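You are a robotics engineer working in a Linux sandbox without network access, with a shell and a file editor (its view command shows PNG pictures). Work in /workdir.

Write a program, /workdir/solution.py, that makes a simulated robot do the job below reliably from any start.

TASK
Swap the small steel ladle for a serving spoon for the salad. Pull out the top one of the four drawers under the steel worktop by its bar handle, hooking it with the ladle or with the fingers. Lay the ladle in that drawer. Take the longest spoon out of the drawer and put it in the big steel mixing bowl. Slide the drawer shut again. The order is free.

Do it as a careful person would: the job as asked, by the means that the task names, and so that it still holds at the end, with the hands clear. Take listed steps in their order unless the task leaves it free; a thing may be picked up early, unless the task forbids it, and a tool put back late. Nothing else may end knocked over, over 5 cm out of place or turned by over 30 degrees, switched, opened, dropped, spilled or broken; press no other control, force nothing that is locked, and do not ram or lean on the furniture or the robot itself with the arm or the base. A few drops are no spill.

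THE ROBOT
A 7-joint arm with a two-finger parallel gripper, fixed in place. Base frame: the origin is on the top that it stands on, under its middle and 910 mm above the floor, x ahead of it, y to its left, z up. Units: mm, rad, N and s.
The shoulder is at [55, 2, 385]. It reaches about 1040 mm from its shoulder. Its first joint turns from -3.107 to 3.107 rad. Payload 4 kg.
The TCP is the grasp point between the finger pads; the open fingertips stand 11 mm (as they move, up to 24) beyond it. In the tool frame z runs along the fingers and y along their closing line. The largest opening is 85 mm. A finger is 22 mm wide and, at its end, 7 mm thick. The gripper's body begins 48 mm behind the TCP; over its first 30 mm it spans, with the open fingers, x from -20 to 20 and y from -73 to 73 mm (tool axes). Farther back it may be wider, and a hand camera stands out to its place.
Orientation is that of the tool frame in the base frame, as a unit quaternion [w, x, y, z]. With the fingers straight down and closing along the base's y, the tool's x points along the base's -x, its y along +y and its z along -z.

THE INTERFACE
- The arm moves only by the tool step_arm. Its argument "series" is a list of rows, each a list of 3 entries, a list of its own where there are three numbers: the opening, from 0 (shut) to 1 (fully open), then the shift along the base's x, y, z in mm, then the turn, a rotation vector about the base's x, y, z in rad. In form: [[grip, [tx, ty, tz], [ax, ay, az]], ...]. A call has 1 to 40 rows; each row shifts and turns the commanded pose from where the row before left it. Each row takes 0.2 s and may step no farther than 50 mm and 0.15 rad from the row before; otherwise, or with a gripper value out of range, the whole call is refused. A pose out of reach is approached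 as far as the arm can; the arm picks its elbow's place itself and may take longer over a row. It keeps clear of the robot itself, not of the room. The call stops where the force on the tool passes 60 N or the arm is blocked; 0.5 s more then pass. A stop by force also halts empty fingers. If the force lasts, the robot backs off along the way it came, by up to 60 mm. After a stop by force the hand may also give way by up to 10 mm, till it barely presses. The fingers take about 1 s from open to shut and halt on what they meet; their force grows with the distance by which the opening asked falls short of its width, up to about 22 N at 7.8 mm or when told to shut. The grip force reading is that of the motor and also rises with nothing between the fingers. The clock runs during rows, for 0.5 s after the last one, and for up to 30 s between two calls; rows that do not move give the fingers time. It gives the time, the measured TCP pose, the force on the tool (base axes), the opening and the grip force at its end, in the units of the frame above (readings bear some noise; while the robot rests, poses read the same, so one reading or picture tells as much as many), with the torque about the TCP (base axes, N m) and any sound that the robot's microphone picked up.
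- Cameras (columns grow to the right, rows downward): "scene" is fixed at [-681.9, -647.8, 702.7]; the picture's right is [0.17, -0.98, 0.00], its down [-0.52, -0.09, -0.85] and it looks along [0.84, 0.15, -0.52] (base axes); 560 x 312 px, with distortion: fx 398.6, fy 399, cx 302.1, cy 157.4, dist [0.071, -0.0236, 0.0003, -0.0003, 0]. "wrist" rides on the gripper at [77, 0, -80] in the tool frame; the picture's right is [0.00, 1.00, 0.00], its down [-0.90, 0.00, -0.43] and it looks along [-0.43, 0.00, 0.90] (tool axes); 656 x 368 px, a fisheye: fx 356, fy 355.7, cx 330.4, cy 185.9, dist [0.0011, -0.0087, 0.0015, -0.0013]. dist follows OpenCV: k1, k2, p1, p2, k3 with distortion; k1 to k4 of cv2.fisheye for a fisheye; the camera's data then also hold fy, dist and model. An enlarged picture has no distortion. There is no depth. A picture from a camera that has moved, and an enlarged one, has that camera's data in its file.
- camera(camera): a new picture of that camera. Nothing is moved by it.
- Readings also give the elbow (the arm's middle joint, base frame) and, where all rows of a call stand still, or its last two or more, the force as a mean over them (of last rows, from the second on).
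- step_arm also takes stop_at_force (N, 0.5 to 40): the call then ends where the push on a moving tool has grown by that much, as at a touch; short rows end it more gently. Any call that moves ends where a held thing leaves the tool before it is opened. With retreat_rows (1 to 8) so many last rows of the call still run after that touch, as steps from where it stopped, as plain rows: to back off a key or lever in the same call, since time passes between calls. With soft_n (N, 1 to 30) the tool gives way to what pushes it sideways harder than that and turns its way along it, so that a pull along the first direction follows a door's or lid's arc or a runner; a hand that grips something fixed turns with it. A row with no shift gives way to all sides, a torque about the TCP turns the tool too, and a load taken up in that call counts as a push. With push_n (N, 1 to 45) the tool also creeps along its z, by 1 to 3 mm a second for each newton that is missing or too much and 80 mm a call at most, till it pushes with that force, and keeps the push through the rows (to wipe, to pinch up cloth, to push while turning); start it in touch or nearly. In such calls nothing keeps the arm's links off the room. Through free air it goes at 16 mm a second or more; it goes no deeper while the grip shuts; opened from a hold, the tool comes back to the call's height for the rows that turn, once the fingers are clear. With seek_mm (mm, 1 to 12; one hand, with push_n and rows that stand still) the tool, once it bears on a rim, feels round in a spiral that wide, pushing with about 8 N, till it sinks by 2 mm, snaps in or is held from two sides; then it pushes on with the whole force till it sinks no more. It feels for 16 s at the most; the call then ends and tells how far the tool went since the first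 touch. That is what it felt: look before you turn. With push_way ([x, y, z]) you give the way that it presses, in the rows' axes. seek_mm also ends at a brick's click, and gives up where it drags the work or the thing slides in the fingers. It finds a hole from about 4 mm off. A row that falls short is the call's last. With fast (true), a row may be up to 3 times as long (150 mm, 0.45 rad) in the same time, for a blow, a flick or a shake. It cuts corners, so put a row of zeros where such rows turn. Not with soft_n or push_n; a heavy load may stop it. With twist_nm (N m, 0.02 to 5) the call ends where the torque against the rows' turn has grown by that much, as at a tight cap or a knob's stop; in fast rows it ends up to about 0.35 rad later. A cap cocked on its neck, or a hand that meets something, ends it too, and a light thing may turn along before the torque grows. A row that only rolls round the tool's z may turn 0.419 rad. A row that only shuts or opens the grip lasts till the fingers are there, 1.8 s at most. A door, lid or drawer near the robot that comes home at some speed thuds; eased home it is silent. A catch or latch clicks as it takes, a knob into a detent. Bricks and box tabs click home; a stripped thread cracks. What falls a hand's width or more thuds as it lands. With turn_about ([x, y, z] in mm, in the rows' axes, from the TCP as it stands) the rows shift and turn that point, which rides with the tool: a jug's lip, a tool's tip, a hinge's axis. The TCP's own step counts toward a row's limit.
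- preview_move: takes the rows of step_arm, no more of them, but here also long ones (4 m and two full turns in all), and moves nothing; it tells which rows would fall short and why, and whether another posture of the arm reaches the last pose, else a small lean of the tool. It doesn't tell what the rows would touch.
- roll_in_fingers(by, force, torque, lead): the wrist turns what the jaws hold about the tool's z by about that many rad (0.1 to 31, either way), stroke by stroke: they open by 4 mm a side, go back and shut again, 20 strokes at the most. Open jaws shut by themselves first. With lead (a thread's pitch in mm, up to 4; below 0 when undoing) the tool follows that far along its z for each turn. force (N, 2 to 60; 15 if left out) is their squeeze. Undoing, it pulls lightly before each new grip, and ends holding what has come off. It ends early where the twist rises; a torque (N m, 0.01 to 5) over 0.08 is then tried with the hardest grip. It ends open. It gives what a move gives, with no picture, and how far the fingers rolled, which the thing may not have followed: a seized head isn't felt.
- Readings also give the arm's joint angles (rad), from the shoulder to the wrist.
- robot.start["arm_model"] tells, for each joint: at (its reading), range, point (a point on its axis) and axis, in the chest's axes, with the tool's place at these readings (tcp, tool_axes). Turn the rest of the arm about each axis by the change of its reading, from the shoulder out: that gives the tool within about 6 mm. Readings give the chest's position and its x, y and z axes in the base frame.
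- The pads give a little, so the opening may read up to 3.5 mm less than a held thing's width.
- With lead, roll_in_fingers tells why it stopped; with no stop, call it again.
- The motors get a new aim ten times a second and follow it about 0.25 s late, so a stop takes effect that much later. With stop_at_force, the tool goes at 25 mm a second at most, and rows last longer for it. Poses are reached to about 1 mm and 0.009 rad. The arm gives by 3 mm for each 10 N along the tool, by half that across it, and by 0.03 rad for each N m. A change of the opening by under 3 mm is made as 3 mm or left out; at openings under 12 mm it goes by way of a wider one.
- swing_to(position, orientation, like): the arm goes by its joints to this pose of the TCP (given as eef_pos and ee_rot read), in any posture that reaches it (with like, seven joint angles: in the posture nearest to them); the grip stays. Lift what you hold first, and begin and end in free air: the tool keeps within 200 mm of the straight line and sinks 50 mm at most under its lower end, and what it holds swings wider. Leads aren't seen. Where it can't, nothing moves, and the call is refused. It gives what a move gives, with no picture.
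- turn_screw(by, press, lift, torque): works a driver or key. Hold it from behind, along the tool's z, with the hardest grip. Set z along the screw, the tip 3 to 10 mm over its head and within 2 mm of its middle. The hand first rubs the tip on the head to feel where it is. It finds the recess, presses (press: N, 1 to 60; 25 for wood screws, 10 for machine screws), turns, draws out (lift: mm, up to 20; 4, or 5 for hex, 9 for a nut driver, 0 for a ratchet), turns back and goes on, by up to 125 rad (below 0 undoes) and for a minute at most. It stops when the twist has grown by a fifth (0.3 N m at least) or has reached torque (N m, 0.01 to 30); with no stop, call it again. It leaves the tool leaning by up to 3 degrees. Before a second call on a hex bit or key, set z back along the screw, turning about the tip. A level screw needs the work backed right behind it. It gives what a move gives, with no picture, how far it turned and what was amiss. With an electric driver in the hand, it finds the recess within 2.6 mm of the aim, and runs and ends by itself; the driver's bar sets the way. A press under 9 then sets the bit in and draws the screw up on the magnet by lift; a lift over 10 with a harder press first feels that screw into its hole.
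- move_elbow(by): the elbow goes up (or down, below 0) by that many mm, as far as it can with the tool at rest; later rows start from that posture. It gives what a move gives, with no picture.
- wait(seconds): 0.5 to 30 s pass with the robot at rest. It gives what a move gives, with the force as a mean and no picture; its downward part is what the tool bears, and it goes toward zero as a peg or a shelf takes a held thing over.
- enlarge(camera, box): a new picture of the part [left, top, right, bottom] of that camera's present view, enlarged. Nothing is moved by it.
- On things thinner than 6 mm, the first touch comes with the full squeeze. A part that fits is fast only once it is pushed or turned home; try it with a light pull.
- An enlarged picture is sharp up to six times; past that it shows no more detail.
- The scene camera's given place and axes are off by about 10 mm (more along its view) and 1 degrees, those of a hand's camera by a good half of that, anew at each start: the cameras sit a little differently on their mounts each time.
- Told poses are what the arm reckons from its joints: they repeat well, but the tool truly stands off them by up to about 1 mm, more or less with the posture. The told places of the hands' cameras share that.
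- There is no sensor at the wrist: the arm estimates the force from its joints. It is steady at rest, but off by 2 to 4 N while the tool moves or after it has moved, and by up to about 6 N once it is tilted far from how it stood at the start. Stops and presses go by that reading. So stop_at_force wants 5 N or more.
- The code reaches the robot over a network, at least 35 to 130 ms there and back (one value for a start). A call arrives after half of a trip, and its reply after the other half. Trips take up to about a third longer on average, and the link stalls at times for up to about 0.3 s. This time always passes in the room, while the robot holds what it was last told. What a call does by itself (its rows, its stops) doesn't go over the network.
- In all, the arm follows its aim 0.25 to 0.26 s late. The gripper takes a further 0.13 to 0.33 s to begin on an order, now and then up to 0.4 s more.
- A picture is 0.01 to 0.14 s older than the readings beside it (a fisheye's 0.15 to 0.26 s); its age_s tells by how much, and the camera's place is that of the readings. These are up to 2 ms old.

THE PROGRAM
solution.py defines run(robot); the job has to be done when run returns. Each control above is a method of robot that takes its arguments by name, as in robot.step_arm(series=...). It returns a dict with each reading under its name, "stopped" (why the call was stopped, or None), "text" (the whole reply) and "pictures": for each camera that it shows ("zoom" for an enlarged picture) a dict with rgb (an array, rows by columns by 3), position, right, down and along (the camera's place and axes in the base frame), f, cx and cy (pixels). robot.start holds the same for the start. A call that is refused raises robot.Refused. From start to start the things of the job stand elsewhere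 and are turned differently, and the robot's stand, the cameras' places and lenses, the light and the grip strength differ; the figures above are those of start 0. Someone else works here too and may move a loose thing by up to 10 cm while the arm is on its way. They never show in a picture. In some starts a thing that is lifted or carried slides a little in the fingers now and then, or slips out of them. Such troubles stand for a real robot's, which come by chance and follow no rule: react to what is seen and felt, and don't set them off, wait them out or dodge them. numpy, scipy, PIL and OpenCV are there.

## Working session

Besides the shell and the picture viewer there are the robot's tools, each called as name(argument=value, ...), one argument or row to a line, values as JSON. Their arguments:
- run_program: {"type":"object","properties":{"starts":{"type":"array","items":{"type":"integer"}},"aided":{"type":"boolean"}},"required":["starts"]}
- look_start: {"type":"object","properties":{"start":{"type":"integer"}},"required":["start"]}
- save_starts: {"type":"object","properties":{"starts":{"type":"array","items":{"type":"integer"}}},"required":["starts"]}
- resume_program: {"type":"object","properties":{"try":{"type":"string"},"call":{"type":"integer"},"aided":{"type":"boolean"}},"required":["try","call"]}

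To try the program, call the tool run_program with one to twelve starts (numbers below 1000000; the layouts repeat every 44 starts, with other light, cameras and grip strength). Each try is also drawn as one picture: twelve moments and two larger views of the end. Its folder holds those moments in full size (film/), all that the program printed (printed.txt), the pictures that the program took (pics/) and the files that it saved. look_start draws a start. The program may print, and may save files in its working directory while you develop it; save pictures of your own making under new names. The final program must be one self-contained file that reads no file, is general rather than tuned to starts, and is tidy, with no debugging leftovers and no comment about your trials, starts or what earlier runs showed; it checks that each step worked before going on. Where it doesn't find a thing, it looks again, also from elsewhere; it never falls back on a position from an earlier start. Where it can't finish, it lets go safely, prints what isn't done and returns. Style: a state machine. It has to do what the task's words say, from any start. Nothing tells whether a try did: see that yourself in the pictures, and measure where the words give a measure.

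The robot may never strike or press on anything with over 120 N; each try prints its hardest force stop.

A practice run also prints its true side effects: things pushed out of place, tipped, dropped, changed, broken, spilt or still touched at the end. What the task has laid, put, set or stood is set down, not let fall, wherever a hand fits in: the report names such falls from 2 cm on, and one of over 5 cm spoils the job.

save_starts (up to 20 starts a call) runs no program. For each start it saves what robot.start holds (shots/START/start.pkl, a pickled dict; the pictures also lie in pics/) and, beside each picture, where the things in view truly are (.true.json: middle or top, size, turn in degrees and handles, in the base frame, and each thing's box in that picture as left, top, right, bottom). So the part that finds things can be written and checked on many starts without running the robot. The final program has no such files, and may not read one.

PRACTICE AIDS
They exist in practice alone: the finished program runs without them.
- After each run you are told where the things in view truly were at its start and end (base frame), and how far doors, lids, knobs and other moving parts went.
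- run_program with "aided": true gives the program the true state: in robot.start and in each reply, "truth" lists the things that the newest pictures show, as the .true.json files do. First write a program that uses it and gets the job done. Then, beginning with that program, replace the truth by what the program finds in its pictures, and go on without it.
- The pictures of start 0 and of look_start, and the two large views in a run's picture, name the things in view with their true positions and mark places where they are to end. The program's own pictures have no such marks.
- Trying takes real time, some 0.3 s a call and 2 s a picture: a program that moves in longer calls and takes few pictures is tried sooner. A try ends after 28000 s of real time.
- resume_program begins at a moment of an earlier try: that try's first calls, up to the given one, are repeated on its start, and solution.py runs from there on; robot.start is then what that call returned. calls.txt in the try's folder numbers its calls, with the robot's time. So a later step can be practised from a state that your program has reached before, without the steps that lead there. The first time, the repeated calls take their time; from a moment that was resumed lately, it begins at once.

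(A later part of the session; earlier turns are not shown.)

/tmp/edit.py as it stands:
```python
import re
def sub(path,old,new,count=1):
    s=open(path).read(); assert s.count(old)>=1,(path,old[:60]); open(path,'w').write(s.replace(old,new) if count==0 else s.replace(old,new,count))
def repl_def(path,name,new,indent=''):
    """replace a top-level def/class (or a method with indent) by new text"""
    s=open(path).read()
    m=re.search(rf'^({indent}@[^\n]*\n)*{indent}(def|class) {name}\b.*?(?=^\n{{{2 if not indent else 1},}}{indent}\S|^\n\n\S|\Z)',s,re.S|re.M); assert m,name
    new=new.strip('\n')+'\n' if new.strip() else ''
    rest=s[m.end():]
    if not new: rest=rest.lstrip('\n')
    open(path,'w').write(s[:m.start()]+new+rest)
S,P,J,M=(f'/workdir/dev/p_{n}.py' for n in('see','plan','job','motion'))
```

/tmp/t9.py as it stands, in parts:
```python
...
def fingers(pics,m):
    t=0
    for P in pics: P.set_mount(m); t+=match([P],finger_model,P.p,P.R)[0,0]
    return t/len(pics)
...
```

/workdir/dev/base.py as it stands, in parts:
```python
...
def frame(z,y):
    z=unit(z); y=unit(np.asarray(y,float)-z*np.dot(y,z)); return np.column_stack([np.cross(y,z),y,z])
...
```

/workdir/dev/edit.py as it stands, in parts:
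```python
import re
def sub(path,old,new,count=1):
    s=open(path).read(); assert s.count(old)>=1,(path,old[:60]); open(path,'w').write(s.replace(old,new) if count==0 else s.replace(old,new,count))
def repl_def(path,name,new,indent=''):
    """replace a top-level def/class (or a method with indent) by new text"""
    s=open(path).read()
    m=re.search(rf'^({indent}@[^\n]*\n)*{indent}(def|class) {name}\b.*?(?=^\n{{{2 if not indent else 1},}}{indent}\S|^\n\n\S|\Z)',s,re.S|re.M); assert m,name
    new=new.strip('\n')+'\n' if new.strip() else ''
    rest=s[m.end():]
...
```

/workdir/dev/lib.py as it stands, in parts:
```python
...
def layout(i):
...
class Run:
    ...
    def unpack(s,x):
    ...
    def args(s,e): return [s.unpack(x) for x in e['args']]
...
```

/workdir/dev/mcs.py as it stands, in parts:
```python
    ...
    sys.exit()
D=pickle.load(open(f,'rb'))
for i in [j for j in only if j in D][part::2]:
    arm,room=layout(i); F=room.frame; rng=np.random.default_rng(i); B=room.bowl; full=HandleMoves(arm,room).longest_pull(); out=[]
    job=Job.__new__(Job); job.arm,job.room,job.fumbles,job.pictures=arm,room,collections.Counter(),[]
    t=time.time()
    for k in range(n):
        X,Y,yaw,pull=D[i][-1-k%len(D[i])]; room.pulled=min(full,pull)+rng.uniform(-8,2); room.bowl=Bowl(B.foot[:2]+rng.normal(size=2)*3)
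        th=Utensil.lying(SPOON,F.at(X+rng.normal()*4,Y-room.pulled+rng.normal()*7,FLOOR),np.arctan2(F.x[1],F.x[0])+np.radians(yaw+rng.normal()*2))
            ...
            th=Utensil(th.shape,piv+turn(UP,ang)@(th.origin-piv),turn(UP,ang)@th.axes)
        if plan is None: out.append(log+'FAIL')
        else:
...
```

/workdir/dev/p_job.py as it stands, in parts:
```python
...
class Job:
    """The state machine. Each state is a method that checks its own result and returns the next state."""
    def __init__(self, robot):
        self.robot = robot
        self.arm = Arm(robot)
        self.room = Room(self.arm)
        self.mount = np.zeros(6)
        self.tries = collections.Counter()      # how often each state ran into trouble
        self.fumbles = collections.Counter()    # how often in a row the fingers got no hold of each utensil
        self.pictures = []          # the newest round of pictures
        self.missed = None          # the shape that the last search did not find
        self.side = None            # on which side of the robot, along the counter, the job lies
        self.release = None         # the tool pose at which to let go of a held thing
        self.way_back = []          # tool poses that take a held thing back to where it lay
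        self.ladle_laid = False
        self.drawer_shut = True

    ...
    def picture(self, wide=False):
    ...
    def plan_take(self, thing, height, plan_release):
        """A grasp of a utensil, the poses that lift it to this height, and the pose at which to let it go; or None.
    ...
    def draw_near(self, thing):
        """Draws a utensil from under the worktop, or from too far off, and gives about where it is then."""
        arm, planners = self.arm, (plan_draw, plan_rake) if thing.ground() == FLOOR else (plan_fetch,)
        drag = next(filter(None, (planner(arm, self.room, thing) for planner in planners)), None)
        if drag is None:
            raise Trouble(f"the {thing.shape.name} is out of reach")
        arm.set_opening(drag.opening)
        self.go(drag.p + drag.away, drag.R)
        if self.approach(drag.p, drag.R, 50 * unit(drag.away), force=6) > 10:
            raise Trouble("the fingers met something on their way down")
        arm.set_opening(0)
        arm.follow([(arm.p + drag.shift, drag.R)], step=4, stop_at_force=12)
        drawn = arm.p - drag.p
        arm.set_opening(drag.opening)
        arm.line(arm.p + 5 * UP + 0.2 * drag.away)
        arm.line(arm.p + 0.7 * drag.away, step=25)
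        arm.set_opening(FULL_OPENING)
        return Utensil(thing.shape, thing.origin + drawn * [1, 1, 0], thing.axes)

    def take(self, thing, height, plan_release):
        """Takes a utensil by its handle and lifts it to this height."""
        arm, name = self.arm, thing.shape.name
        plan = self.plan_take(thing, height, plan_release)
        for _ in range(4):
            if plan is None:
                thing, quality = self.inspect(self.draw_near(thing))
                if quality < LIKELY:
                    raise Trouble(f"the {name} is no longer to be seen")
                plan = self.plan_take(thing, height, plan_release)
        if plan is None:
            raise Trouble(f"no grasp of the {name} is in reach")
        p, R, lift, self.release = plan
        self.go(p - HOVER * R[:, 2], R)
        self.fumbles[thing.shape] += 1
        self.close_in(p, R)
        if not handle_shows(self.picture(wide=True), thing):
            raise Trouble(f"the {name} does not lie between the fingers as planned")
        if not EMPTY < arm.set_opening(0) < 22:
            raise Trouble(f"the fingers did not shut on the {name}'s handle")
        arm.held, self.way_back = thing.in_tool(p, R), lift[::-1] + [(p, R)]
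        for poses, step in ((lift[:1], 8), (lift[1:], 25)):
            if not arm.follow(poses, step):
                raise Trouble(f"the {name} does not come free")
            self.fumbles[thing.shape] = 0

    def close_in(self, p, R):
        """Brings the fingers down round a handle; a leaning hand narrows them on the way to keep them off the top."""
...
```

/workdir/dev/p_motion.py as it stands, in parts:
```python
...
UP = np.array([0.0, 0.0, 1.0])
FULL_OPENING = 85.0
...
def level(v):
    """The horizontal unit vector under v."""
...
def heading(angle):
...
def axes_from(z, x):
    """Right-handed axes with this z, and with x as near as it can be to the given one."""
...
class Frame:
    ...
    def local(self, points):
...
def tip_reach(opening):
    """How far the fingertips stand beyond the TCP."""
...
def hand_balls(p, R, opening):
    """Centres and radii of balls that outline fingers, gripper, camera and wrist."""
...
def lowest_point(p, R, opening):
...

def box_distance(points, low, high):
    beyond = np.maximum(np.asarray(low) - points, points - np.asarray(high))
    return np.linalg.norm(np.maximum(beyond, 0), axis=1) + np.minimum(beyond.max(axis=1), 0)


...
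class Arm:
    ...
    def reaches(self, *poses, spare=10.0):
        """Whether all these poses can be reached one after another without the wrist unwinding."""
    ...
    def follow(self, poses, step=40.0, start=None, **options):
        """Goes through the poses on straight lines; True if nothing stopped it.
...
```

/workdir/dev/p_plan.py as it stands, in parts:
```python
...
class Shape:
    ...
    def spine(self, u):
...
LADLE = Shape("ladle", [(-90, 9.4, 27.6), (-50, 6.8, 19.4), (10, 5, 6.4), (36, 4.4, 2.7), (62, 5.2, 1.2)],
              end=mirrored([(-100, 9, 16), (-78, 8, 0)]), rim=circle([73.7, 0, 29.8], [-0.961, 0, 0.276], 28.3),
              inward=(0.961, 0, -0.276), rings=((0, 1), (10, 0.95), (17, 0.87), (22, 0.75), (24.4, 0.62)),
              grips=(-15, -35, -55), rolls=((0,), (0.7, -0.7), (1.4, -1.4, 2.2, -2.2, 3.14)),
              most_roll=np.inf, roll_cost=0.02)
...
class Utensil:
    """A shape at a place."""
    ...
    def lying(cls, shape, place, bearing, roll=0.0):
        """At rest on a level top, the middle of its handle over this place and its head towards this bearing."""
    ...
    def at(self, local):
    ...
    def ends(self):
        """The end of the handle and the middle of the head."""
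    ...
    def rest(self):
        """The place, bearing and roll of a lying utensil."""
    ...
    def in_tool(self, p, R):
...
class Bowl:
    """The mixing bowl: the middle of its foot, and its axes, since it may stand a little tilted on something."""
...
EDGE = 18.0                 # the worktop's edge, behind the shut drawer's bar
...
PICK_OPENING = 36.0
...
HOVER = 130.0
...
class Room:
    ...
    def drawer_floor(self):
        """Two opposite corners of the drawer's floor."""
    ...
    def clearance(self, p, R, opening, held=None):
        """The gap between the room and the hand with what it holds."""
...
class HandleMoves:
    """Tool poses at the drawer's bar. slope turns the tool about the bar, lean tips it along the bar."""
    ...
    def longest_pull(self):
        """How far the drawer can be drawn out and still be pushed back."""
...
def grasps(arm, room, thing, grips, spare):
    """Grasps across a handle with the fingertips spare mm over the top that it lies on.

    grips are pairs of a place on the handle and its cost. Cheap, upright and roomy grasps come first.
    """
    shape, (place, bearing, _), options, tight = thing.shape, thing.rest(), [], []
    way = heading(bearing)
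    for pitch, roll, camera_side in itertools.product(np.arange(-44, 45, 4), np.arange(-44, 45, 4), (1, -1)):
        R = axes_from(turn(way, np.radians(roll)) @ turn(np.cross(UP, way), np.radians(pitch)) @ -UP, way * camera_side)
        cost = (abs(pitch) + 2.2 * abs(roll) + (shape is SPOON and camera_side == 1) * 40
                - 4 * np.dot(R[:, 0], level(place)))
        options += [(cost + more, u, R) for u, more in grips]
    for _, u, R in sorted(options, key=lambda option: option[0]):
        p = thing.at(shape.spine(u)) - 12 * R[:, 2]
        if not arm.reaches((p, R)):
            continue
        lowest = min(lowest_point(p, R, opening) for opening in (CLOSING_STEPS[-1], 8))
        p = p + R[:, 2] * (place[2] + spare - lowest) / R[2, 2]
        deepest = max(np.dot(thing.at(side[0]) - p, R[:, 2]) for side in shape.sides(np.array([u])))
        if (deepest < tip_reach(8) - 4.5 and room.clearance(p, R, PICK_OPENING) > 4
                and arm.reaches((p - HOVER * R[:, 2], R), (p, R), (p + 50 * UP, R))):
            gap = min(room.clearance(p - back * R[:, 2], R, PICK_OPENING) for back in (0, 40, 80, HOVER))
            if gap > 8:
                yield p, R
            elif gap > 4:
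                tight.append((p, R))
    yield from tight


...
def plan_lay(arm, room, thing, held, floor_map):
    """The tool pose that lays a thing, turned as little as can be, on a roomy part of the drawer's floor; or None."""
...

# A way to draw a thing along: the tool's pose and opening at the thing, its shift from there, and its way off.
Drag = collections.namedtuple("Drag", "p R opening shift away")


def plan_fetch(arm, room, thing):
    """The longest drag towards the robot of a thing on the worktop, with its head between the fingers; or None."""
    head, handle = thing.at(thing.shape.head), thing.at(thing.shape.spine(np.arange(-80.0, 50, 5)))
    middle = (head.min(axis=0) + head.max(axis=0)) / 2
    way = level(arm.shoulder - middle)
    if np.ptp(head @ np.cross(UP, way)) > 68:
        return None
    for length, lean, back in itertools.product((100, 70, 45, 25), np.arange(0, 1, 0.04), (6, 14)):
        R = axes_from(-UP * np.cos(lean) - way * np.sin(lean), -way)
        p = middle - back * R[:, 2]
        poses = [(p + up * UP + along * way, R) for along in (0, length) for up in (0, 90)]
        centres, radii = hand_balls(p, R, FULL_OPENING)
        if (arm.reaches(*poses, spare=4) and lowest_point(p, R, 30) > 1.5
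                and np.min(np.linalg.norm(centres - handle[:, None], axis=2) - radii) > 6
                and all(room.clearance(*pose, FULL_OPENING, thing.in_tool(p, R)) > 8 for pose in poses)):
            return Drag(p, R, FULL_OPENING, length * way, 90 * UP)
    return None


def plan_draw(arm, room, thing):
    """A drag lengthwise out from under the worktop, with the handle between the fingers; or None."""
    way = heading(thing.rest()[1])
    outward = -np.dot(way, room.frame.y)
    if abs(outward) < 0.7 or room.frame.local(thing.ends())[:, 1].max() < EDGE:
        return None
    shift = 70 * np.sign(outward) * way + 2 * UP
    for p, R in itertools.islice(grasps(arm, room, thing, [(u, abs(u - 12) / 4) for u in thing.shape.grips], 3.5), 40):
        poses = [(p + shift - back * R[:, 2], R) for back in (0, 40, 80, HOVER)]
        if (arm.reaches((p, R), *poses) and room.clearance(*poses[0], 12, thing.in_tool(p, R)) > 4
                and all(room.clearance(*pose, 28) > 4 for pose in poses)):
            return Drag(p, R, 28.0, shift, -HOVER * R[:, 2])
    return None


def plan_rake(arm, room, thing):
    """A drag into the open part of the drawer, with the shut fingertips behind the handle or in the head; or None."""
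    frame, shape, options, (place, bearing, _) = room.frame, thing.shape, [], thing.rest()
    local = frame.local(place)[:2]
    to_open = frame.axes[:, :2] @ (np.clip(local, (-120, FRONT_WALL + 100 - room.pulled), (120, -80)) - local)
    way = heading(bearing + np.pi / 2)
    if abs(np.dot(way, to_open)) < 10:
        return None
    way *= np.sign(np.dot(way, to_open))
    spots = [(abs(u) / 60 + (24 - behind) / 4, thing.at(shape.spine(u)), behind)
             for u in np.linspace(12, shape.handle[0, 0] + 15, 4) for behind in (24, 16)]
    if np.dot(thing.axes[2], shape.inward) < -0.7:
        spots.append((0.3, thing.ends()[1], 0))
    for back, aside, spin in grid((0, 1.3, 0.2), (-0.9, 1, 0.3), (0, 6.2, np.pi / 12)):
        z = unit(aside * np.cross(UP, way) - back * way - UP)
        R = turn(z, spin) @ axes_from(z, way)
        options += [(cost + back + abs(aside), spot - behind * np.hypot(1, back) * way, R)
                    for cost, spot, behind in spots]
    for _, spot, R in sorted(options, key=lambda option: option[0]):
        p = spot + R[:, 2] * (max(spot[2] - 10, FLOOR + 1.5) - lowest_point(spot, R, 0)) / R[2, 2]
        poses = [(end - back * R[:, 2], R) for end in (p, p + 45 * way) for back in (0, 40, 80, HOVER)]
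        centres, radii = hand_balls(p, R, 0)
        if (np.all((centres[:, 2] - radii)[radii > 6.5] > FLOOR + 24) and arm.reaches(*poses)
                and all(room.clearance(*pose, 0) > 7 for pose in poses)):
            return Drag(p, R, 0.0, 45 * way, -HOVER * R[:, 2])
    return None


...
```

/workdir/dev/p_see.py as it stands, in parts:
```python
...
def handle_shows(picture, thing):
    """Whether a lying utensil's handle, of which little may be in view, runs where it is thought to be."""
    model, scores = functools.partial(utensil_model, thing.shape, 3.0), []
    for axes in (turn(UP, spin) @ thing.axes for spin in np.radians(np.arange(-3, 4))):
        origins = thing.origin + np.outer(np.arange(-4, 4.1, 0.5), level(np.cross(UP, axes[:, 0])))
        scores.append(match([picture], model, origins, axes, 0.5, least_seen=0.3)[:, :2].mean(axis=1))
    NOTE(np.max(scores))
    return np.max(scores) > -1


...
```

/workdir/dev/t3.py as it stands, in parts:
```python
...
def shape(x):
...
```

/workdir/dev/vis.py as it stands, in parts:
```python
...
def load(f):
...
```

View /workdir/dev/m.png

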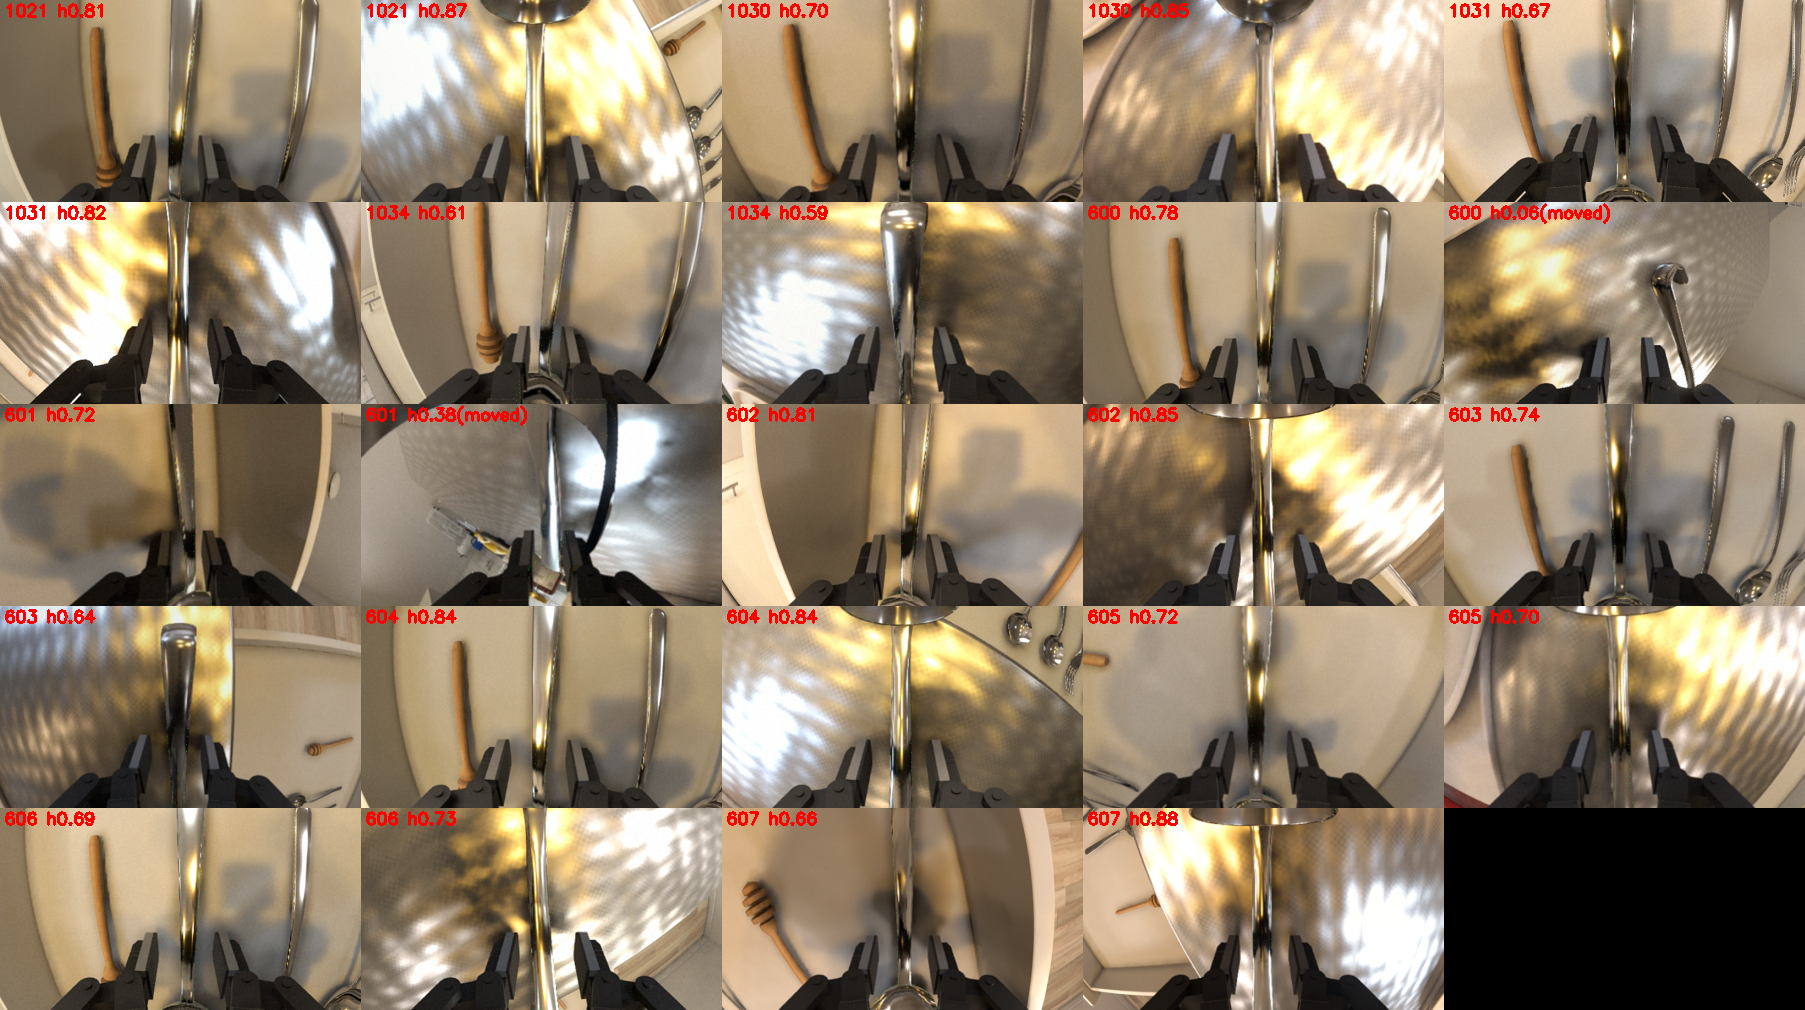

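```bash
cd /workdir; export OMP_NUM_THREADS=1; cat > /tmp/a.py <<'EOF'
exec(open('/workdir/dev/lib.py').read()); exec(open('/workdir/dev/p_job.py').read())
R=Run('044_start601'); last=None
for i,p in enumerate(R.pics):
    t=p['T'].get('sauce ladle'); k=(t['centre'],t['yaw'],t['tilt'])
    if k!=last: print(i,p['state'],p['call'],k); last=k
for e in R.finds:
    if e['name']=='handle_shows':
        p,th=R.args(e); h=th.in_tool(p.p,p.R); print(th.shape.name,th.rest(),h.origin.round(),h.axes.round(2))
        if th.shape is LADLE:
            c,r=hand_balls(p.p,p.R,20); P=th.at(LADLE.head); D=np.linalg.norm(c[:,None]-P,axis=2)-r[:,None]; k=D.min(axis=1).argmin(); print('gap',D.min(),(c[k]-p.p)@p.R,r[k]); print('head in tool',((P-p.p)@p.R).min(0).round(),((P-p.p)@p.R).max(0).round())
R=Run('044_start600')
for e in R.finds:
    if e['name']=='find_lying' and e['state']=='take_ladle':
        g=R.unpack(e['got']); print(None if g[0] is None else [np.round(x,2) for x in g[0].rest()],round(g[1],2))
        if g[0] is not None: th=g[0]; room=R.args(e)[2]
arm=R.arm
head=th.at(LADLE.head); mid=(head.min(0)+head.max(0))/2; way=level(arm.shoulder-mid); print(mid,np.ptp(head@np.cross(UP,way)),np.linalg.norm(mid-arm.shoulder),arm.upper,arm.fore,arm.hand, th.ends(), np.linalg.norm(th.ends()-arm.shoulder,axis=1))
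print(len(list(itertools.islice(grasps(arm,room,th,[(u,0) for u in th.shape.grips],1.5),100))))
EOF
python /tmp/a.py; grep -n take_ladle runs/044_start601/spy.txt | sed -n 12,40p | cut -c1-210
```

```text
0 survey 4 ([965.0, 9.0, 30.0], -140.0, 0)
26 take_ladle 147 ([985.0, 20.0, 30.0], -128.0, 5)
27 lay_ladle 160 ([783.0, -442.0, -123.0], -172.0, 40)
29 shut_drawer 177 ([783.0, 21.0, -123.0], -172.0, 40)
spoon (array([ 866.25065397, -192.86446041, -150.        ]), np.float64(-1.6861066080261429), np.float64(0.0009630623481002853)) [11. -7. 31.] [[-1.   -0.03  0.06]
 [ 0.    0.88  0.47]
 [-0.07  0.47 -0.88]]
ladle (array([9.61714972e+02, 9.09385667e+00, 5.55111512e-17]), np.float64(-2.418751693075477), np.float64(0.05643895704554479)) [ 53.   8. -12.] [[ 0.73  0.29 -0.62]
 [ 0.   -0.91 -0.42]
 [-0.69  0.3  -0.66]]
gap -3.928092475140976 [  88.98834932   10.00561918 -109.98472673] 7.0
head in tool [  74.  -32. -112.] [118.  24. -57.]
[array([ 24.75, 899.49,   0.  ]), np.float64(-0.29), np.float64(0.08)] 0.66
[array([ 32.62, 974.79,   0.  ]), np.float64(-0.09), np.float64(1.59)] 0.57
[array([ 31.57, 974.16,   0.  ]), np.float64(-0.1), np.float64(1.7)] 0.64
[array([ 31.56, 974.43,   0.  ]), np.float64(-0.09), np.float64(1.52)] 0.64
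[array([ 32.33, 974.2 ,   0.  ]), np.float64(-0.1), np.float64(1.57)] 0.51
[array([ 421.42,  520.05, -150.  ]), np.float64(2.89), np.float64(2.03)] 0.29
[array([ 29.11, 969.6 ,   0.  ]), np.float64(-0.1), np.float64(2.32)] 0.53
[array([ 32.79, 974.19,   0.  ]), np.float64(-0.1), np.float64(1.54)] 0.5
[array([ 31.26, 974.52,  -0.  ]), np.float64(-0.1), np.float64(1.7)] 0.62
[112.9301131  946.36985691  27.91476108] 35.970027043271855 1012.8436990130076 420.8006772808238 314.52397364906864 309.50006462034867 [[-59.30968323 964.68827696   9.262699  ]
 [102.28603126 946.18141293  27.88663636]] [1042.05644066 1012.17488563]
0
137:137 take_ladle swing_to {'position': [908.99, 122.07, 166.35], 'orientation': [0.44, -0.61, 0.65, -0.07], 'like': [-0.02, 1.19, -0.0, 1.02, -1.36, 0.48, -0.49]} -> t290.2 [908.6, 122.6, 165.8] F[-1.8, -1.9,
138:138 take_ladle swing_to {'position': [896.43, 16.53, 111.07], 'orientation': [0.42, -0.4, 0.81, -0.08], 'like': [-0.08, 1.2, 0.0, 1.18, -1.91, 0.28, -0.34]} -> t292.6 [895.9, 16.8, 110.4] F[-1.6, -0.4, 0.1]
139:139 take_ladle step_arm {'n': 1, 'd': [0, 0, 0], 'g': 0.42} -> t294.2 [896.0, 16.9, 110.5] F[-1.6, -0.3, 0.1] o36.3 q[-0.08, 1.2, 0.0, 1.19, -1.92, 0.29, -0.33] ['mean force: [-1.58, -0.27, 0.15]']
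140:140 take_ladle step_arm {'n': 5, 'd': [53.0, 14.0, -44.0], 'g': 0.42} -> t295.8 [948.9, 30.8, 66.8] F[-3.2, -2.0, -0.1] o36.3 q[-0.03, 1.39, 0.05, 0.86, -1.49, 0.28, -0.84] ['mean force: [-2.81, -1.88, -0.2
141:141 take_ladle step_arm {'stop_at_force': 8.0, 'n': 14, 'd': [41.0, 12.0, -36.0], 'g': 0.42} -> t299.2 [989.1, 43.3, 31.5] F[-3.0, -1.5, 2.5] o36.3 q[0.04, 1.6, 0.35, 0.46, -1.26, 0.4, -1.4] ['mean force: [
142:142 take_ladle step_arm {'n': 1, 'd': [0, 0, 0], 'g': 0.32} -> t300.4 [990.0, 42.6, 31.2] F[-2.8, -0.6, 0.3] o26.6 q[0.04, 1.6, 0.36, 0.45, -1.25, 0.41, -1.41] ['mean force: [-2.85, -1.01, 1.34]']
143:143 take_ladle step_arm {'stop_at_force': 8.0, 'n': 3, 'd': [2.0, 0.0, -1.0], 'g': 0.32} -> t301.6 [991.2, 42.8, 29.7] F[-2.3, -0.3, 1.0] o26.6 q[0.03, 1.61, 0.35, 0.44, -1.26, 0.4, -1.4] ['mean force: [-1.
144:144 take_ladle step_arm {'n': 1, 'd': [0, 0, 0], 'g': 0.24} -> t302.8 [991.1, 42.9, 29.7] F[-2.3, -0.3, 1.0] o19.6 q[0.03, 1.61, 0.35, 0.44, -1.26, 0.4, -1.4] ['mean force: [-2.32, -0.27, 0.98]']
145:145 take_ladle step_arm {'stop_at_force': 8.0, 'n': 3, 'd': [2.0, 0.0, -1.0], 'g': 0.24} -> t304.1 [993.0, 44.1, 28.6] F[-2.6, -1.3, 0.6] o19.6 q[0.04, 1.63, 0.39, 0.4, -1.23, 0.43, -1.47] ['mean force: [-2
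146:146 take_ladle wait {'seconds': 0.5} -> t305.2 [993.1, 44.0, 28.8] F[-2.6, -1.3, 0.6] o19.6 q[0.04, 1.63, 0.39, 0.4, -1.23, 0.43, -1.47] ['mean force: [-2.53, -1.3, 0.64]']
147:147 take_ladle camera {'camera': 'wrist'} pic 26
148:148 take_ladle step_arm {'n': 1, 'd': [0, 0, 0], 'g': 0.0} -> t306.6 [993.2, 43.9, 29.7] F[-2.6, -0.4, 2.3] o4.1 q[0.04, 1.63, 0.39, 0.4, -1.23, 0.43, -1.47] ['mean force: [-2.3, -0.91, 1.36]']
149:149 take_ladle step_arm {'n': 7, 'd': [-0.0, -1.0, 34.0], 'g': 0.0} -> t308.6 [993.4, 42.8, 63.1] F[-3.5, -1.5, 0.0] o4.1 q[0.05, 1.54, 0.37, 0.49, -1.23, 0.43, -1.44] ['mean force: [-2.87, -1.27, -0.51]']
150:150 take_ladle step_arm {'n': 5, 'd': [-0.0, 1.0, 47.0], 'g': 0.0} -> t310.3 [992.6, 44.0, 109.0] F[-1.7, -1.5, -0.9] o4.1 q[0.06, 1.45, 0.35, 0.58, -1.22, 0.44, -1.43] ['mean force: [-1.97, -1.27, -0.7]']
```

```bash
cd /workdir; export OMP_NUM_THREADS=1; cat > dev/mc.py <<'EOF'
"""mc.py part n [layouts]: is there a plan for a ladle that someone has moved?"""
exec(open('/workdir/dev/lib.py').read()); exec(open('/workdir/dev/p_job.py').read())
part,N=int(sys.argv[1]),int(sys.argv[2]); only=eval(sys.argv[3]) if len(sys.argv)>3 else range(44)
class Free:
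    def __init__(s,room): s.lo,s.hi=room.drawer_floor(); s.hi[1]=EDGE
    def gap(s,P): return np.minimum(P-s.lo,s.hi-P).min(axis=-1)
bad=0; n=0; fetched=0
for i in only:
    arm,room=layout(i); F=room.frame; L=room.ladle; rng=np.random.default_rng(i)
    room.pulled=HandleMoves(arm,room).longest_pull(); job=Job.__new__(Job); job.arm,job.room,job.fumbles,job.pictures=arm,room,collections.Counter(),[]
    for k in range(N):
        pl,b,_=L.rest(); th=Utensil.lying(LADLE,pl*[1,1,0]+rng.uniform(40,100)*heading(rng.uniform(0,6.3)),b+rng.normal()*.25,rng.choice([0,0,.61,.9,1.55,1.55])*rng.choice([-1,1]))
        if k==0: th=L
        P=th.at(LADLE.points)
        if F.local(P)[:,1].min()<EDGE or F.local(P)[:,1].max()>330 or np.hypot(*(P-room.bowl.foot).T[:2]).min()<110 or np.hypot(*(P-arm.shoulder).T[:2]).min()<100: continue
        if (i+k)%2!=part: continue
        t=time.time(); plan=job.plan_take(th,110,lambda thing,held:plan_lay(arm,room,thing,held,Free(room))); n+=1
        log=[]; t0=th
        for _ in range(4):
            if plan is not None: break
            d=plan_fetch(arm,room,th)
            if d is None: break
            log.append((int(np.linalg.norm(d.shift)+.5),int(np.degrees(np.arccos(-d.R[2,2]))))); th=Utensil(LADLE,th.origin+d.shift,th.axes)
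            plan=job.plan_take(th,110,lambda thing,held:plan_lay(arm,room,thing,held,Free(room)))
        fetched+=bool(log)
        if plan is None or log:
            bad+=plan is None; g=sum(1 for _ in itertools.islice(grasps(arm,room,t0,[(u,0) for u in th.shape.grips],1.5),100)); out=level(t0.origin-arm.shoulder)
            print((i,k),'ok' if plan else 'FAIL',log,'r end/head',np.hypot(*(t0.ends()-arm.shoulder).T[:2]).round(),'head-out',int(np.degrees(np.arccos(np.dot(out,heading(t0.rest()[1]))))),'roll',round(t0.rest()[2],1),'bowl',int(np.hypot(*(t0.origin-room.bowl.foot)[:2])),'grasps',g,round(time.time()-t),flush=True)
print(bad,'bad',fetched,'fetched of',n)
EOF
cat > /tmp/e3.py <<'EOF'
exec(open('/workdir/dev/edit.py').read())
sub(P,'''        if (deepest < tip_reach(8) - 4.5 and room.clearance(p, R, PICK_OPENING) > 4
''','''        if (deepest < tip_reach(8) - 4.5 and room.clearance(p, R, PICK_OPENING) > 4
                and min(hand_gap(p - back * R[:, 2], R, PICK_OPENING, head) for back in (0, 15, 30, 45)) > 4
''')
sub(P,'''    way = heading(bearing)
    for pitch, roll, camera_side''','''    way, head = heading(bearing), thing.at(shape.head)
    for pitch, roll, camera_side''')
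sub(M,'''def box_distance(''','''def hand_gap(p, R, opening, points):
    centres, radii = hand_balls(p, R, opening)
    return (np.linalg.norm(centres - points[:, None], axis=2) - radii).min()


def box_distance(''')
sub(P,'''        centres, radii = hand_balls(p, R, FULL_OPENING)
        if (arm.reaches(*poses, spare=4) and lowest_point(p, R, 30) > 1.5
                and np.min(np.linalg.norm(centres - handle[:, None], axis=2) - radii) > 6
''','''        if (arm.reaches(*poses, spare=4) and lowest_point(p, R, 30) > 1.5 and hand_gap(p, R, FULL_OPENING, handle) > 6
''')
EOF
python /tmp/e3.py; python - <<'EOF'
exec(open('/workdir/dev/lib.py').read())
o=[]
for i in range(44):
    arm,room=layout(i); o.append((int(np.hypot(*(room.ladle.origin-arm.shoulder)[:2])),i))
print(sorted(o)[::-1])
EOF
(timeout 560 python dev/mc.py 0 14 > /tmp/f0.txt 2>&1 &) ; timeout 560 python dev/mc.py 1 14 > /tmp/f1.txt 2>&1; sleep 15; cat /tmp/f0.txt /tmp/f1.txt | cut -c1-200
```

```text
[(905, 29), (900, 37), (898, 28), (881, 4), (864, 43), (854, 8), (851, 18), (831, 21), (827, 41), (818, 38), (816, 9), (814, 6), (806, 25), (806, 1), (804, 34), (803, 16), (800, 27), (797, 13), (793, 40), (777, 32), (761, 31), (752, 22), (732, 20), (728, 5), (722, 17), (721, 0), (706, 33), (704, 36), (696, 26), (688, 3), (677, 23), (673, 2), (649, 30), (521, 11), (473, 19), (469, 24), (460, 15), (396, 12), (395, 35), (367, 42), (339, 14), (289, 10), (280, 7), (239, 39)]
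(4, 4) ok [(70, 32)] r end/head [1058.  897.] head-out 169 roll 0.6 bowl 445 grasps 0 9
(21, 3) ok [(100, 20)] r end/head [1007.  845.] head-out 168 roll 0.6 bowl 663 grasps 0 6
(3, 12) FAIL [] r end/head [592. 661.] head-out 64 roll 0.0 bowl 165 grasps 0 7
(4, 3) ok [(100, 25)] r end/head [1029.  867.] head-out 176 roll -1.6 bowl 417 grasps 0 4
(4, 5) ok [(100, 29)] r end/head [1039.  885.] head-out 160 roll 0.0 bowl 426 grasps 0 4
```

```bash
cd /workdir; export OMP_NUM_THREADS=1; pkill -f mc.py; cat > /tmp/prof.py <<'EOF'
exec(open('/workdir/dev/lib.py').read()); exec(open('/workdir/dev/p_job.py').read())
import cProfile,pstats
class Free:
    def __init__(s,room): s.lo,s.hi=room.drawer_floor(); s.hi[1]=EDGE
    def gap(s,P): return np.minimum(P-s.lo,s.hi-P).min(axis=-1)
for i in (2,29,28):
    arm,room=layout(i); room.pulled=HandleMoves(arm,room).longest_pull(); job=Job.__new__(Job); job.arm,job.room,job.fumbles,job.pictures=arm,room,collections.Counter(),[]
    t=time.time(); plan=job.plan_take(room.ladle,110,lambda thing,held:plan_lay(arm,room,thing,held,Free(room))); print(i,plan is not None,time.time()-t)
    t=time.time(); print(plan_fetch(arm,room,room.ladle),time.time()-t)
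EOF
python /tmp/prof.py; uptime; ps aux --sort=-%cpu | head -4 | cut -c1-150
```

```text
2 True 4.639242172241211
Drag(p=array([664.45083993, -49.00994828,  33.75584552]), R=array([[ 0.99674333, -0.08063948,  0.        ],
       [-0.08063948, -0.99674333, -0.        ],
       [ 0.        ,  0.        , -1.        ]]), opening=85.0, shift=array([-99.67433343,   8.06394793,   0.        ]), away=array([ 0.,  0., 90.])) 0.011484622955322266
29 True 5.641060829162598
Drag(p=array([900.52848483, -42.24860486,  33.28221148]), R=array([[ 0.91991061, -0.04996391,  0.38893197],
       [-0.04601981, -0.99875102, -0.01945686],
       [ 0.38941834,  0.        , -0.92106099]]), opening=85.0, shift=array([-99.8751024 ,   4.99639071,   0.        ]), away=array([ 0.,  0., 90.])) 0.012959957122802734
28 True 4.791882514953613
Drag(p=array([103.84808343, 874.06891525,  32.9627606 ]), R=array([[ 4.36727222e-02,  9.98732911e-01,  2.50053337e-02],
       [ 8.66719575e-01, -5.03246796e-02,  4.96250546e-01],
       [ 4.96880138e-01, -3.46944695e-18, -8.67819180e-01]]), opening=85.0, shift=array([ -3.52272757, -69.91130374,   0.        ]), away=array([ 0.,  0., 90.])) 0.06412220001220703
 00:09:32 up 15:32,  0 users,  load average: 1.06, 1.58, 1.54
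USER       PID %CPU %MEM    VSZ   RSS TTY      STAT START   TIME COMMAND
root     14027  0.4  0.0      0     0 ?        I    Dec28   0:08 [kdamond.0]
root        51  0.3  0.0      0     0 ?        S    Dec28   3:35 [kswapd0]
```

```bash
cd /workdir; export OMP_NUM_THREADS=1; cat > /tmp/e4.py <<'EOF'
exec(open('/workdir/dev/edit.py').read())
sub(P,'''# A way to draw a thing along: the tool's pose and opening at the thing, its shift from there, and its way off.
Drag = collections.namedtuple("Drag", "p R opening shift away")''','''# A way to draw a thing along: the tool's pose and opening at the thing, its shift and its axes after that, its way off.
Drag = collections.namedtuple("Drag", "p R opening shift last_R away")''')
repl_def(P,'plan_fetch','''
def plan_fetch(arm, room, thing):
    """The longest drag of a thing on the worktop, towards the robot or else away from the bowl; or None.

    The head is between the fingers. A hand at full stretch rights itself on the way, lest the wrist go straight.
    """
    head, handle = thing.at(thing.shape.head), thing.at(thing.shape.spine(np.arange(-80.0, 50, 5)))
    middle = (head.min(axis=0) + head.max(axis=0)) / 2
    ways = [way for way in (level(arm.shoulder - middle), level(thing.origin - room.bowl.foot))
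            if np.ptp(head @ np.cross(UP, way)) < 68]
    for way, (righting, length), lean, back, camera_side in itertools.product(
            ways, ((0, 100), (0, 70), (0, 45), (0.15, 60), (0.25, 60), (0, 25), (0.25, 30)),
            np.arange(0, 1.1, 0.02), (6, 14), (-1, 1)):
        R, last_R = (axes_from(-UP * np.cos(a) - way * np.sin(a), camera_side * way) for a in (lean, lean - righting))
        p = middle - back * R[:, 2]
        poses = [(p + 80 * UP, R), (p, R), (p + length * way, last_R), (p + length * way + 80 * UP, last_R)]
        if (arm.reaches(*poses, spare=4) and lowest_point(p, R, 30) > 1.5
                and min(hand_gap(p, R, FULL_OPENING, points) for points in (head, handle)) > 4
                and room.frame.local(thing.ends() + length * way)[:, 1].min() > EDGE + 15
                and all(room.clearance(*pose, FULL_OPENING) > 8 for pose in poses)
                and room.clearance(p + length * way, R, FULL_OPENING, thing.in_tool(p, R)) > 8):
            return Drag(p, R, FULL_OPENING, length * way, last_R, 80 * UP)
    return None
''')
sub(P,"Drag(p, R, 28.0, shift, -HOVER","Drag(p, R, 28.0, shift, R, -HOVER")
sub(P,"Drag(p, R, 0.0, 45 * way, -HOVER","Drag(p, R, 0.0, 45 * way, R, -HOVER")
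sub(J,"arm.follow([(arm.p + drag.shift, drag.R)]","arm.follow([(arm.p + drag.shift, drag.last_R)]")
EOF
python /tmp/e4.py; cat > /tmp/r.py <<'EOF'
exec(open('/workdir/dev/lib.py').read())
arm,room=layout(28); room.pulled=450; L=room.ladle
for roll in (0,.9,-.9,1.55,-1.55):
  for ang in (90,60,120,180):
    out=[]
    for r in range(920,1000,8):
        o=level(L.origin-arm.shoulder); th=Utensil.lying(LADLE,np.zeros(3),np.arctan2(o[1],o[0])-np.radians(ang),roll)
        h=th.at(LADLE.head); m=(h.min(0)+h.max(0))/2
        th.origin=th.origin+(arm.shoulder+r*o-m)*[1,1,0]
        d=plan_fetch(arm,room,th); out.append('-' if d is None else f"{np.linalg.norm(d.shift):.0f}/{np.degrees(np.arccos(-d.R[2,2])):.0f}>{np.degrees(np.arccos(-d.last_R[2,2])):.0f}")
    print(roll,ang,*out)
for i in (29,37,28,4,43,8,18):
    arm,room=layout(i); L=room.ladle; print(i,np.hypot(*(L.ends()-arm.shoulder).T[:2]).round(),room.frame.local(L.ends())[:,1].round())
EOF
timeout 500 python /tmp/r.py
```

```text
0 90 45/38>38 45/40>40 60/42>34 60/45>36 60/47>38 60/49>41 - - - -
0 60 45/38>38 45/40>40 60/42>34 60/45>36 60/47>38 60/49>41 - - - -
0 120 45/38>38 45/40>40 60/42>34 60/45>36 60/47>38 60/49>41 - - - -
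0 180 45/38>38 45/40>40 60/42>34 60/45>36 60/47>38 60/49>41 - - - -
0.9 90 45/38>38 45/40>40 60/42>34 60/45>36 60/47>38 60/49>41 - - - -
0.9 60 45/38>38 45/40>40 60/42>34 60/45>36 60/47>38 60/49>41 - - - -
0.9 120 45/38>38 45/40>40 60/42>34 60/45>36 60/47>38 60/49>41 - - - -
0.9 180 45/38>38 45/40>40 60/42>34 60/45>36 60/47>38 60/49>41 - - - -
-0.9 90 45/38>38 45/40>40 60/42>34 60/45>36 60/47>38 60/49>41 - - - -
-0.9 60 45/38>38 45/40>40 60/42>34 60/45>36 60/47>38 60/49>41 - - - -
-0.9 120 45/38>38 45/40>40 60/42>34 60/45>36 60/47>38 60/49>41 - - - -
-0.9 180 45/38>38 45/40>40 60/42>34 60/45>36 60/47>38 60/49>41 - - - -
1.55 90 45/38>38 45/40>40 60/42>34 60/44>35 60/47>38 60/49>41 60/52>43 - - -
1.55 60 45/38>38 45/40>40 60/42>34 60/44>35 60/47>38 60/49>41 60/52>43 - - -
1.55 120 45/38>38 45/40>40 60/42>34 60/44>35 60/47>38 60/49>41 60/52>43 - - -
1.55 180 45/38>38 45/40>40 60/42>34 60/44>35 60/47>38 60/49>41 60/52>43 - - -
-1.55 90 45/38>38 45/40>40 60/42>34 60/44>35 60/47>38 60/49>41 60/52>43 - - -
-1.55 60 45/38>38 45/40>40 60/42>34 60/44>35 60/47>38 60/49>41 60/52>43 - - -
-1.55 120 - - - - - - - - - -
-1.55 180 45/38>38 45/40>40 60/42>34 60/44>35 60/47>38 60/49>41 60/52>43 - - -
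29 [976. 849.] [185.  80.]
37 [977. 839.] [118. 200.]
28 [931. 878.] [231.  73.]
4 [967. 811.] [120.  83.]
43 [947. 798.] [151.  77.]
8 [849. 867.] [239.  77.]
18 [778. 914.] [128. 222.]
```

```bash
cd /workdir; export OMP_NUM_THREADS=1; cat > /tmp/e5.py <<'EOF'
exec(open('/workdir/dev/edit.py').read())
repl_def(P,'plan_fetch','''
def plan_fetch(arm, room, thing):
    """The longest drag of a thing on the worktop, towards the robot or else away from the bowl; or None.

    The head is between the fingers. A hand at full stretch rights itself on the way, lest the wrist go straight.
    """
    head, handle = thing.at(thing.shape.head), thing.at(thing.shape.spine(np.arange(-80.0, 50, 5)))
    middle, from_edge = (head.min(axis=0) + head.max(axis=0)) / 2, room.frame.local(thing.ends())[:, 1].min() - EDGE
    ways = [way for way in (level(arm.shoulder - middle), level(thing.origin - room.bowl.foot))
            if np.ptp(head @ np.cross(UP, way)) < 68]
    drags = ((100, 0), (70, 0), (45, 0), (60, 0.15), (60, 0.25), (25, 0), (30, 0.25))
    for way, (length, righting), lean, (back, up), camera_side in itertools.product(
            ways, drags, np.arange(0, 1.1, 0.02), ((6, 0), (14, 0), (10, 10)), (-1, 1)):
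        R, last_R = (axes_from(-UP * np.cos(a) - way * np.sin(a), camera_side * way) for a in (lean, lean - righting))
        p = middle - back * R[:, 2] + up * UP
        poses = [(p + 80 * UP, R), (p, R), (p + length * way, last_R), (p + length * way + 80 * UP, last_R)]
        if (-length * np.dot(way, room.frame.y) < max(from_edge - 15, 5) and arm.reaches(*poses, spare=4)
                and lowest_point(p, R, 30) > 1.5 and hand_gap(p, R, FULL_OPENING, np.vstack([head, handle])) > 4
                and all(room.clearance(*pose, FULL_OPENING) > 8 for pose in poses)
                and room.clearance(p + length * way, R, FULL_OPENING, thing.in_tool(p, R)) > 8):
            return Drag(p, R, FULL_OPENING, length * way, last_R, 80 * UP)
    return None
''')
EOF
python /tmp/e5.py; timeout 500 python /tmp/r.py | sed -n 17,20p
nohup python dev/mc.py 0 14 > /tmp/f0.txt 2>&1 &
nohup python dev/mc.py 1 14 > /tmp/f1.txt 2>&1 &
sleep 500; cat /tmp/f0.txt /tmp/f1.txt
```

```text
-1.55 90 45/38>38 45/40>40 60/42>34 60/44>35 60/47>38 60/49>41 60/52>43 - - -
-1.55 60 45/38>38 45/40>40 60/42>34 60/44>35 60/47>38 60/49>41 60/52>43 - - -
-1.55 120 45/38>38 45/40>40 60/42>34 60/45>36 60/47>38 60/49>41 60/53>38 - - -
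-1.55 180 45/38>38 45/40>40 60/42>34 60/44>35 60/47>38 60/49>41 60/52>43 - - -
Still running in the background as job /tmp/bash_jobs.1000/8873b815a62e (pid 14523).
```

```bash
cd /workdir; export OMP_NUM_THREADS=1; cat > /tmp/mv.py <<'EOF'
import glob,pickle,os,numpy as np
n=0
for f in sorted(glob.glob('/workdir/runs/*/finds.pkl')):
    try: d=pickle.load(open(f,'rb'))
    except Exception: continue
    n+=1; name=f.split('/')[-2]; out=[]
    for key,states in (('steel mixing bowl',None),('sauce ladle',('survey','find_drawer','find_things','unlatch','draw_out','take_spoon','put_spoon'))):
        last=None
        for p in d['pics']:
            t=p.get('T',{}).get(key)
            if t is None or states and p['state'] not in states: continue
            if last and np.hypot(*np.subtract(t['centre'],last[0]['centre'])[:2])>25: out.append(f"{key[:5]} {last[1]}>{p['state']} {np.subtract(t['centre'],last[0]['centre']).round()} tilt{t['tilt']}")
            last=(t,p['state'])
    if out: print(name,out)
print(n)
EOF
python /tmp/mv.py; cat /tmp/f0.txt /tmp/f1.txt
```

```text
021_start102 ['steel find_things>unlatch [ 95. -32.   0.] tilt0']
022_start124 ['steel find_things>unlatch [-11.  94.   0.] tilt0']
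026_start186 ['steel find_things>unlatch [49.  9.  0.] tilt0']
125
(4, 4) ok [(100, 30)] r end/head [1058.  897.] head-out 169 roll 0.6 bowl 445 grasps 0 4
(3, 12) ok [(25, 0), (70, 0)] r end/head [592. 661.] head-out 64 roll 0.0 bowl 165 grasps 0 20
(4, 3) ok [(100, 24)] r end/head [1029.  867.] head-out 176 roll -1.6 bowl 417 grasps 0 4
(4, 5) ok [(100, 28)] r end/head [1039.  885.] head-out 160 roll 0.0 bowl 426 grasps 0 4
```

```bash
cd /workdir; cat > /tmp/e6.py <<'EOF'
exec(open('/workdir/dev/edit.py').read())
sub(S,"return np.max(scores) > -1","return np.max(scores) > 0.35")
sub(J,'''        self.close_in(p, R)
        if not handle_shows(self.picture(wide=True), thing):
''','''        self.close_in(p, R)
        seen_again, self.aim = np.abs(thing.ends() - self.aim).max() < 10, thing.ends()
        if not seen_again and not handle_shows(self.picture(wide=True), thing):
''')
sub(J,'''        self.release = None ''','''        self.aim = np.inf           # the ends of the utensil that the fingers last went for
        self.release = None ''')
sub(J,'''"""Takes a utensil by its handle and lifts it to this height."""''','''"""Takes a utensil by its handle and lifts it to this height.

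        A look before the fingers shut checks that it still lies there, unless it was just found there a second time.
        """''')
EOF
python /tmp/e6.py; sed -i 's/room.bowl=Bowl(B.foot\[:2\]+rng.normal(size=2)\*3)/room.bowl=moved_bowl(rng,B,arm,room)/' dev/mcs.py
python - <<'EOF'
s=open('/workdir/dev/mcs.py').read()
s=s.replace("D=pickle.load(open(f,'rb'))\n","""D=pickle.load(open(f,'rb'))
def moved_bowl(rng,B,arm,room):
    if not os.environ.get('MOVE'): return Bowl(B.foot[:2]+rng.normal(size=2)*3)
    while True:
        b=Bowl(B.foot+rng.uniform(60,100)*heading(rng.uniform(0,6.3)))
        if 80<room.frame.local(b.foot)[1]<330 and np.hypot(*(b.foot-arm.shoulder)[:2])>190: return b
""")
s=s.replace("if plan is None: out.append(log+'FAIL')","if plan is None: out.append(log+f'FAIL r{np.hypot(*(room.bowl.foot-arm.shoulder)[:2]):.0f} y{F.local(room.bowl.foot)[1]:.0f}')")
open('/workdir/dev/mcs.py','w').write(s)
EOF
sleep 560; cat /tmp/f0.txt /tmp/f1.txt
```

```text
(4, 4) ok [(100, 30)] r end/head [1058.  897.] head-out 169 roll 0.6 bowl 445 grasps 0 4
(21, 3) ok [(100, 20)] r end/head [1007.  845.] head-out 168 roll 0.6 bowl 663 grasps 0 6
(28, 8) ok [(45, 40)] r end/head [978. 932.] head-out 106 roll -0.6 bowl 364 grasps 0 6
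(29, 1) ok [(100, 32)] r end/head [1020.  900.] head-out 136 roll 0.0 bowl 493 grasps 0 5
(29, 13) ok [(100, 22)] r end/head [1004.  856.] head-out 152 roll 0.9 bowl 469 grasps 0 4
(37, 3) ok [(100, 28)] r end/head [981. 882.] head-out 125 roll -1.6 bowl 558 grasps 0 5
(37, 7) ok [(70, 33)] r end/head [1044.  907.] head-out 145 roll -0.6 bowl 587 grasps 0 5
(37, 9) ok [(70, 35)] r end/head [1016.  912.] head-out 127 roll -1.6 bowl 590 grasps 0 5
(37, 11) ok [(45, 37), (100, 27)] r end/head [1074.  929.] head-out 153 roll 0.9 bowl 594 grasps 0 6
(37, 13) ok [(70, 34)] r end/head [1013.  905.] head-out 129 roll -1.6 bowl 585 grasps 0 5
(41, 7) ok [(100, 26)] r end/head [930. 873.] head-out 111 roll -0.9 bowl 448 grasps 0 6
(43, 1) ok [(100, 24)] r end/head [1015.  865.] head-out 157 roll -0.6 bowl 576 grasps 0 6
(43, 3) ok [(100, 17)] r end/head [990. 829.] head-out 169 roll -0.6 bowl 548 grasps 0 6
(43, 11) ok [(100, 25)] r end/head [1016.  872.] head-out 151 roll 0.0 bowl 598 grasps 0 6
(43, 13) ok [(100, 25)] r end/head [1024.  873.] head-out 157 roll 0.0 bowl 597 grasps 0 6
0 bad 15 fetched of 213
(3, 12) ok [(25, 0), (70, 0)] r end/head [592. 661.] head-out 64 roll 0.0 bowl 165 grasps 0 20
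(4, 3) ok [(100, 24)] r end/head [1029.  867.] head-out 176 roll -1.6 bowl 417 grasps 0 4
(4, 5) ok [(100, 28)] r end/head [1039.  885.] head-out 160 roll 0.0 bowl 426 grasps 0 4
(28, 1) ok [(70, 36)] r end/head [971. 915.] head-out 109 roll 0.0 bowl 367 grasps 0 6
(28, 5) ok [(45, 41)] r end/head [955. 935.] head-out 96 roll 0.0 bowl 371 grasps 0 6
(29, 2) ok [(100, 20)] r end/head [987. 847.] head-out 148 roll 0.0 bowl 448 grasps 0 6
(29, 6) ok [(70, 35), (100, 20)] r end/head [1076.  919.] head-out 163 roll 0.0 bowl 531 grasps 0 7
(29, 8) ok [(70, 36), (100, 21)] r end/head [1063.  924.] head-out 147 roll 0.0 bowl 525 grasps 0 6
(29, 12) ok [(100, 21)] r end/head [998. 854.] head-out 149 roll 1.6 bowl 470 grasps 0 4
(37, 2) ok [(70, 36)] r end/head [1010.  921.] head-out 124 roll 1.6 bowl 545 grasps 0 4
(37, 6) ok [(45, 41), (100, 29)] r end/head [1033.  935.] head-out 125 roll -0.6 bowl 601 grasps 0 4
(37, 10) ok [(100, 21)] r end/head [997. 855.] head-out 149 roll 0.0 bowl 530 grasps 0 4
(37, 12) ok [(70, 36), (100, 21)] r end/head [1061.  922.] head-out 148 roll 0.0 bowl 594 grasps 0 5
(38, 9) ok [(100, 18)] r end/head [995. 836.] head-out 165 roll 0.9 bowl 603 grasps 0 5
(43, 12) ok [(100, 20)] r end/head [1005.  849.] head-out 161 roll 0.0 bowl 580 grasps 0 5
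0 bad 15 fetched of 212
```

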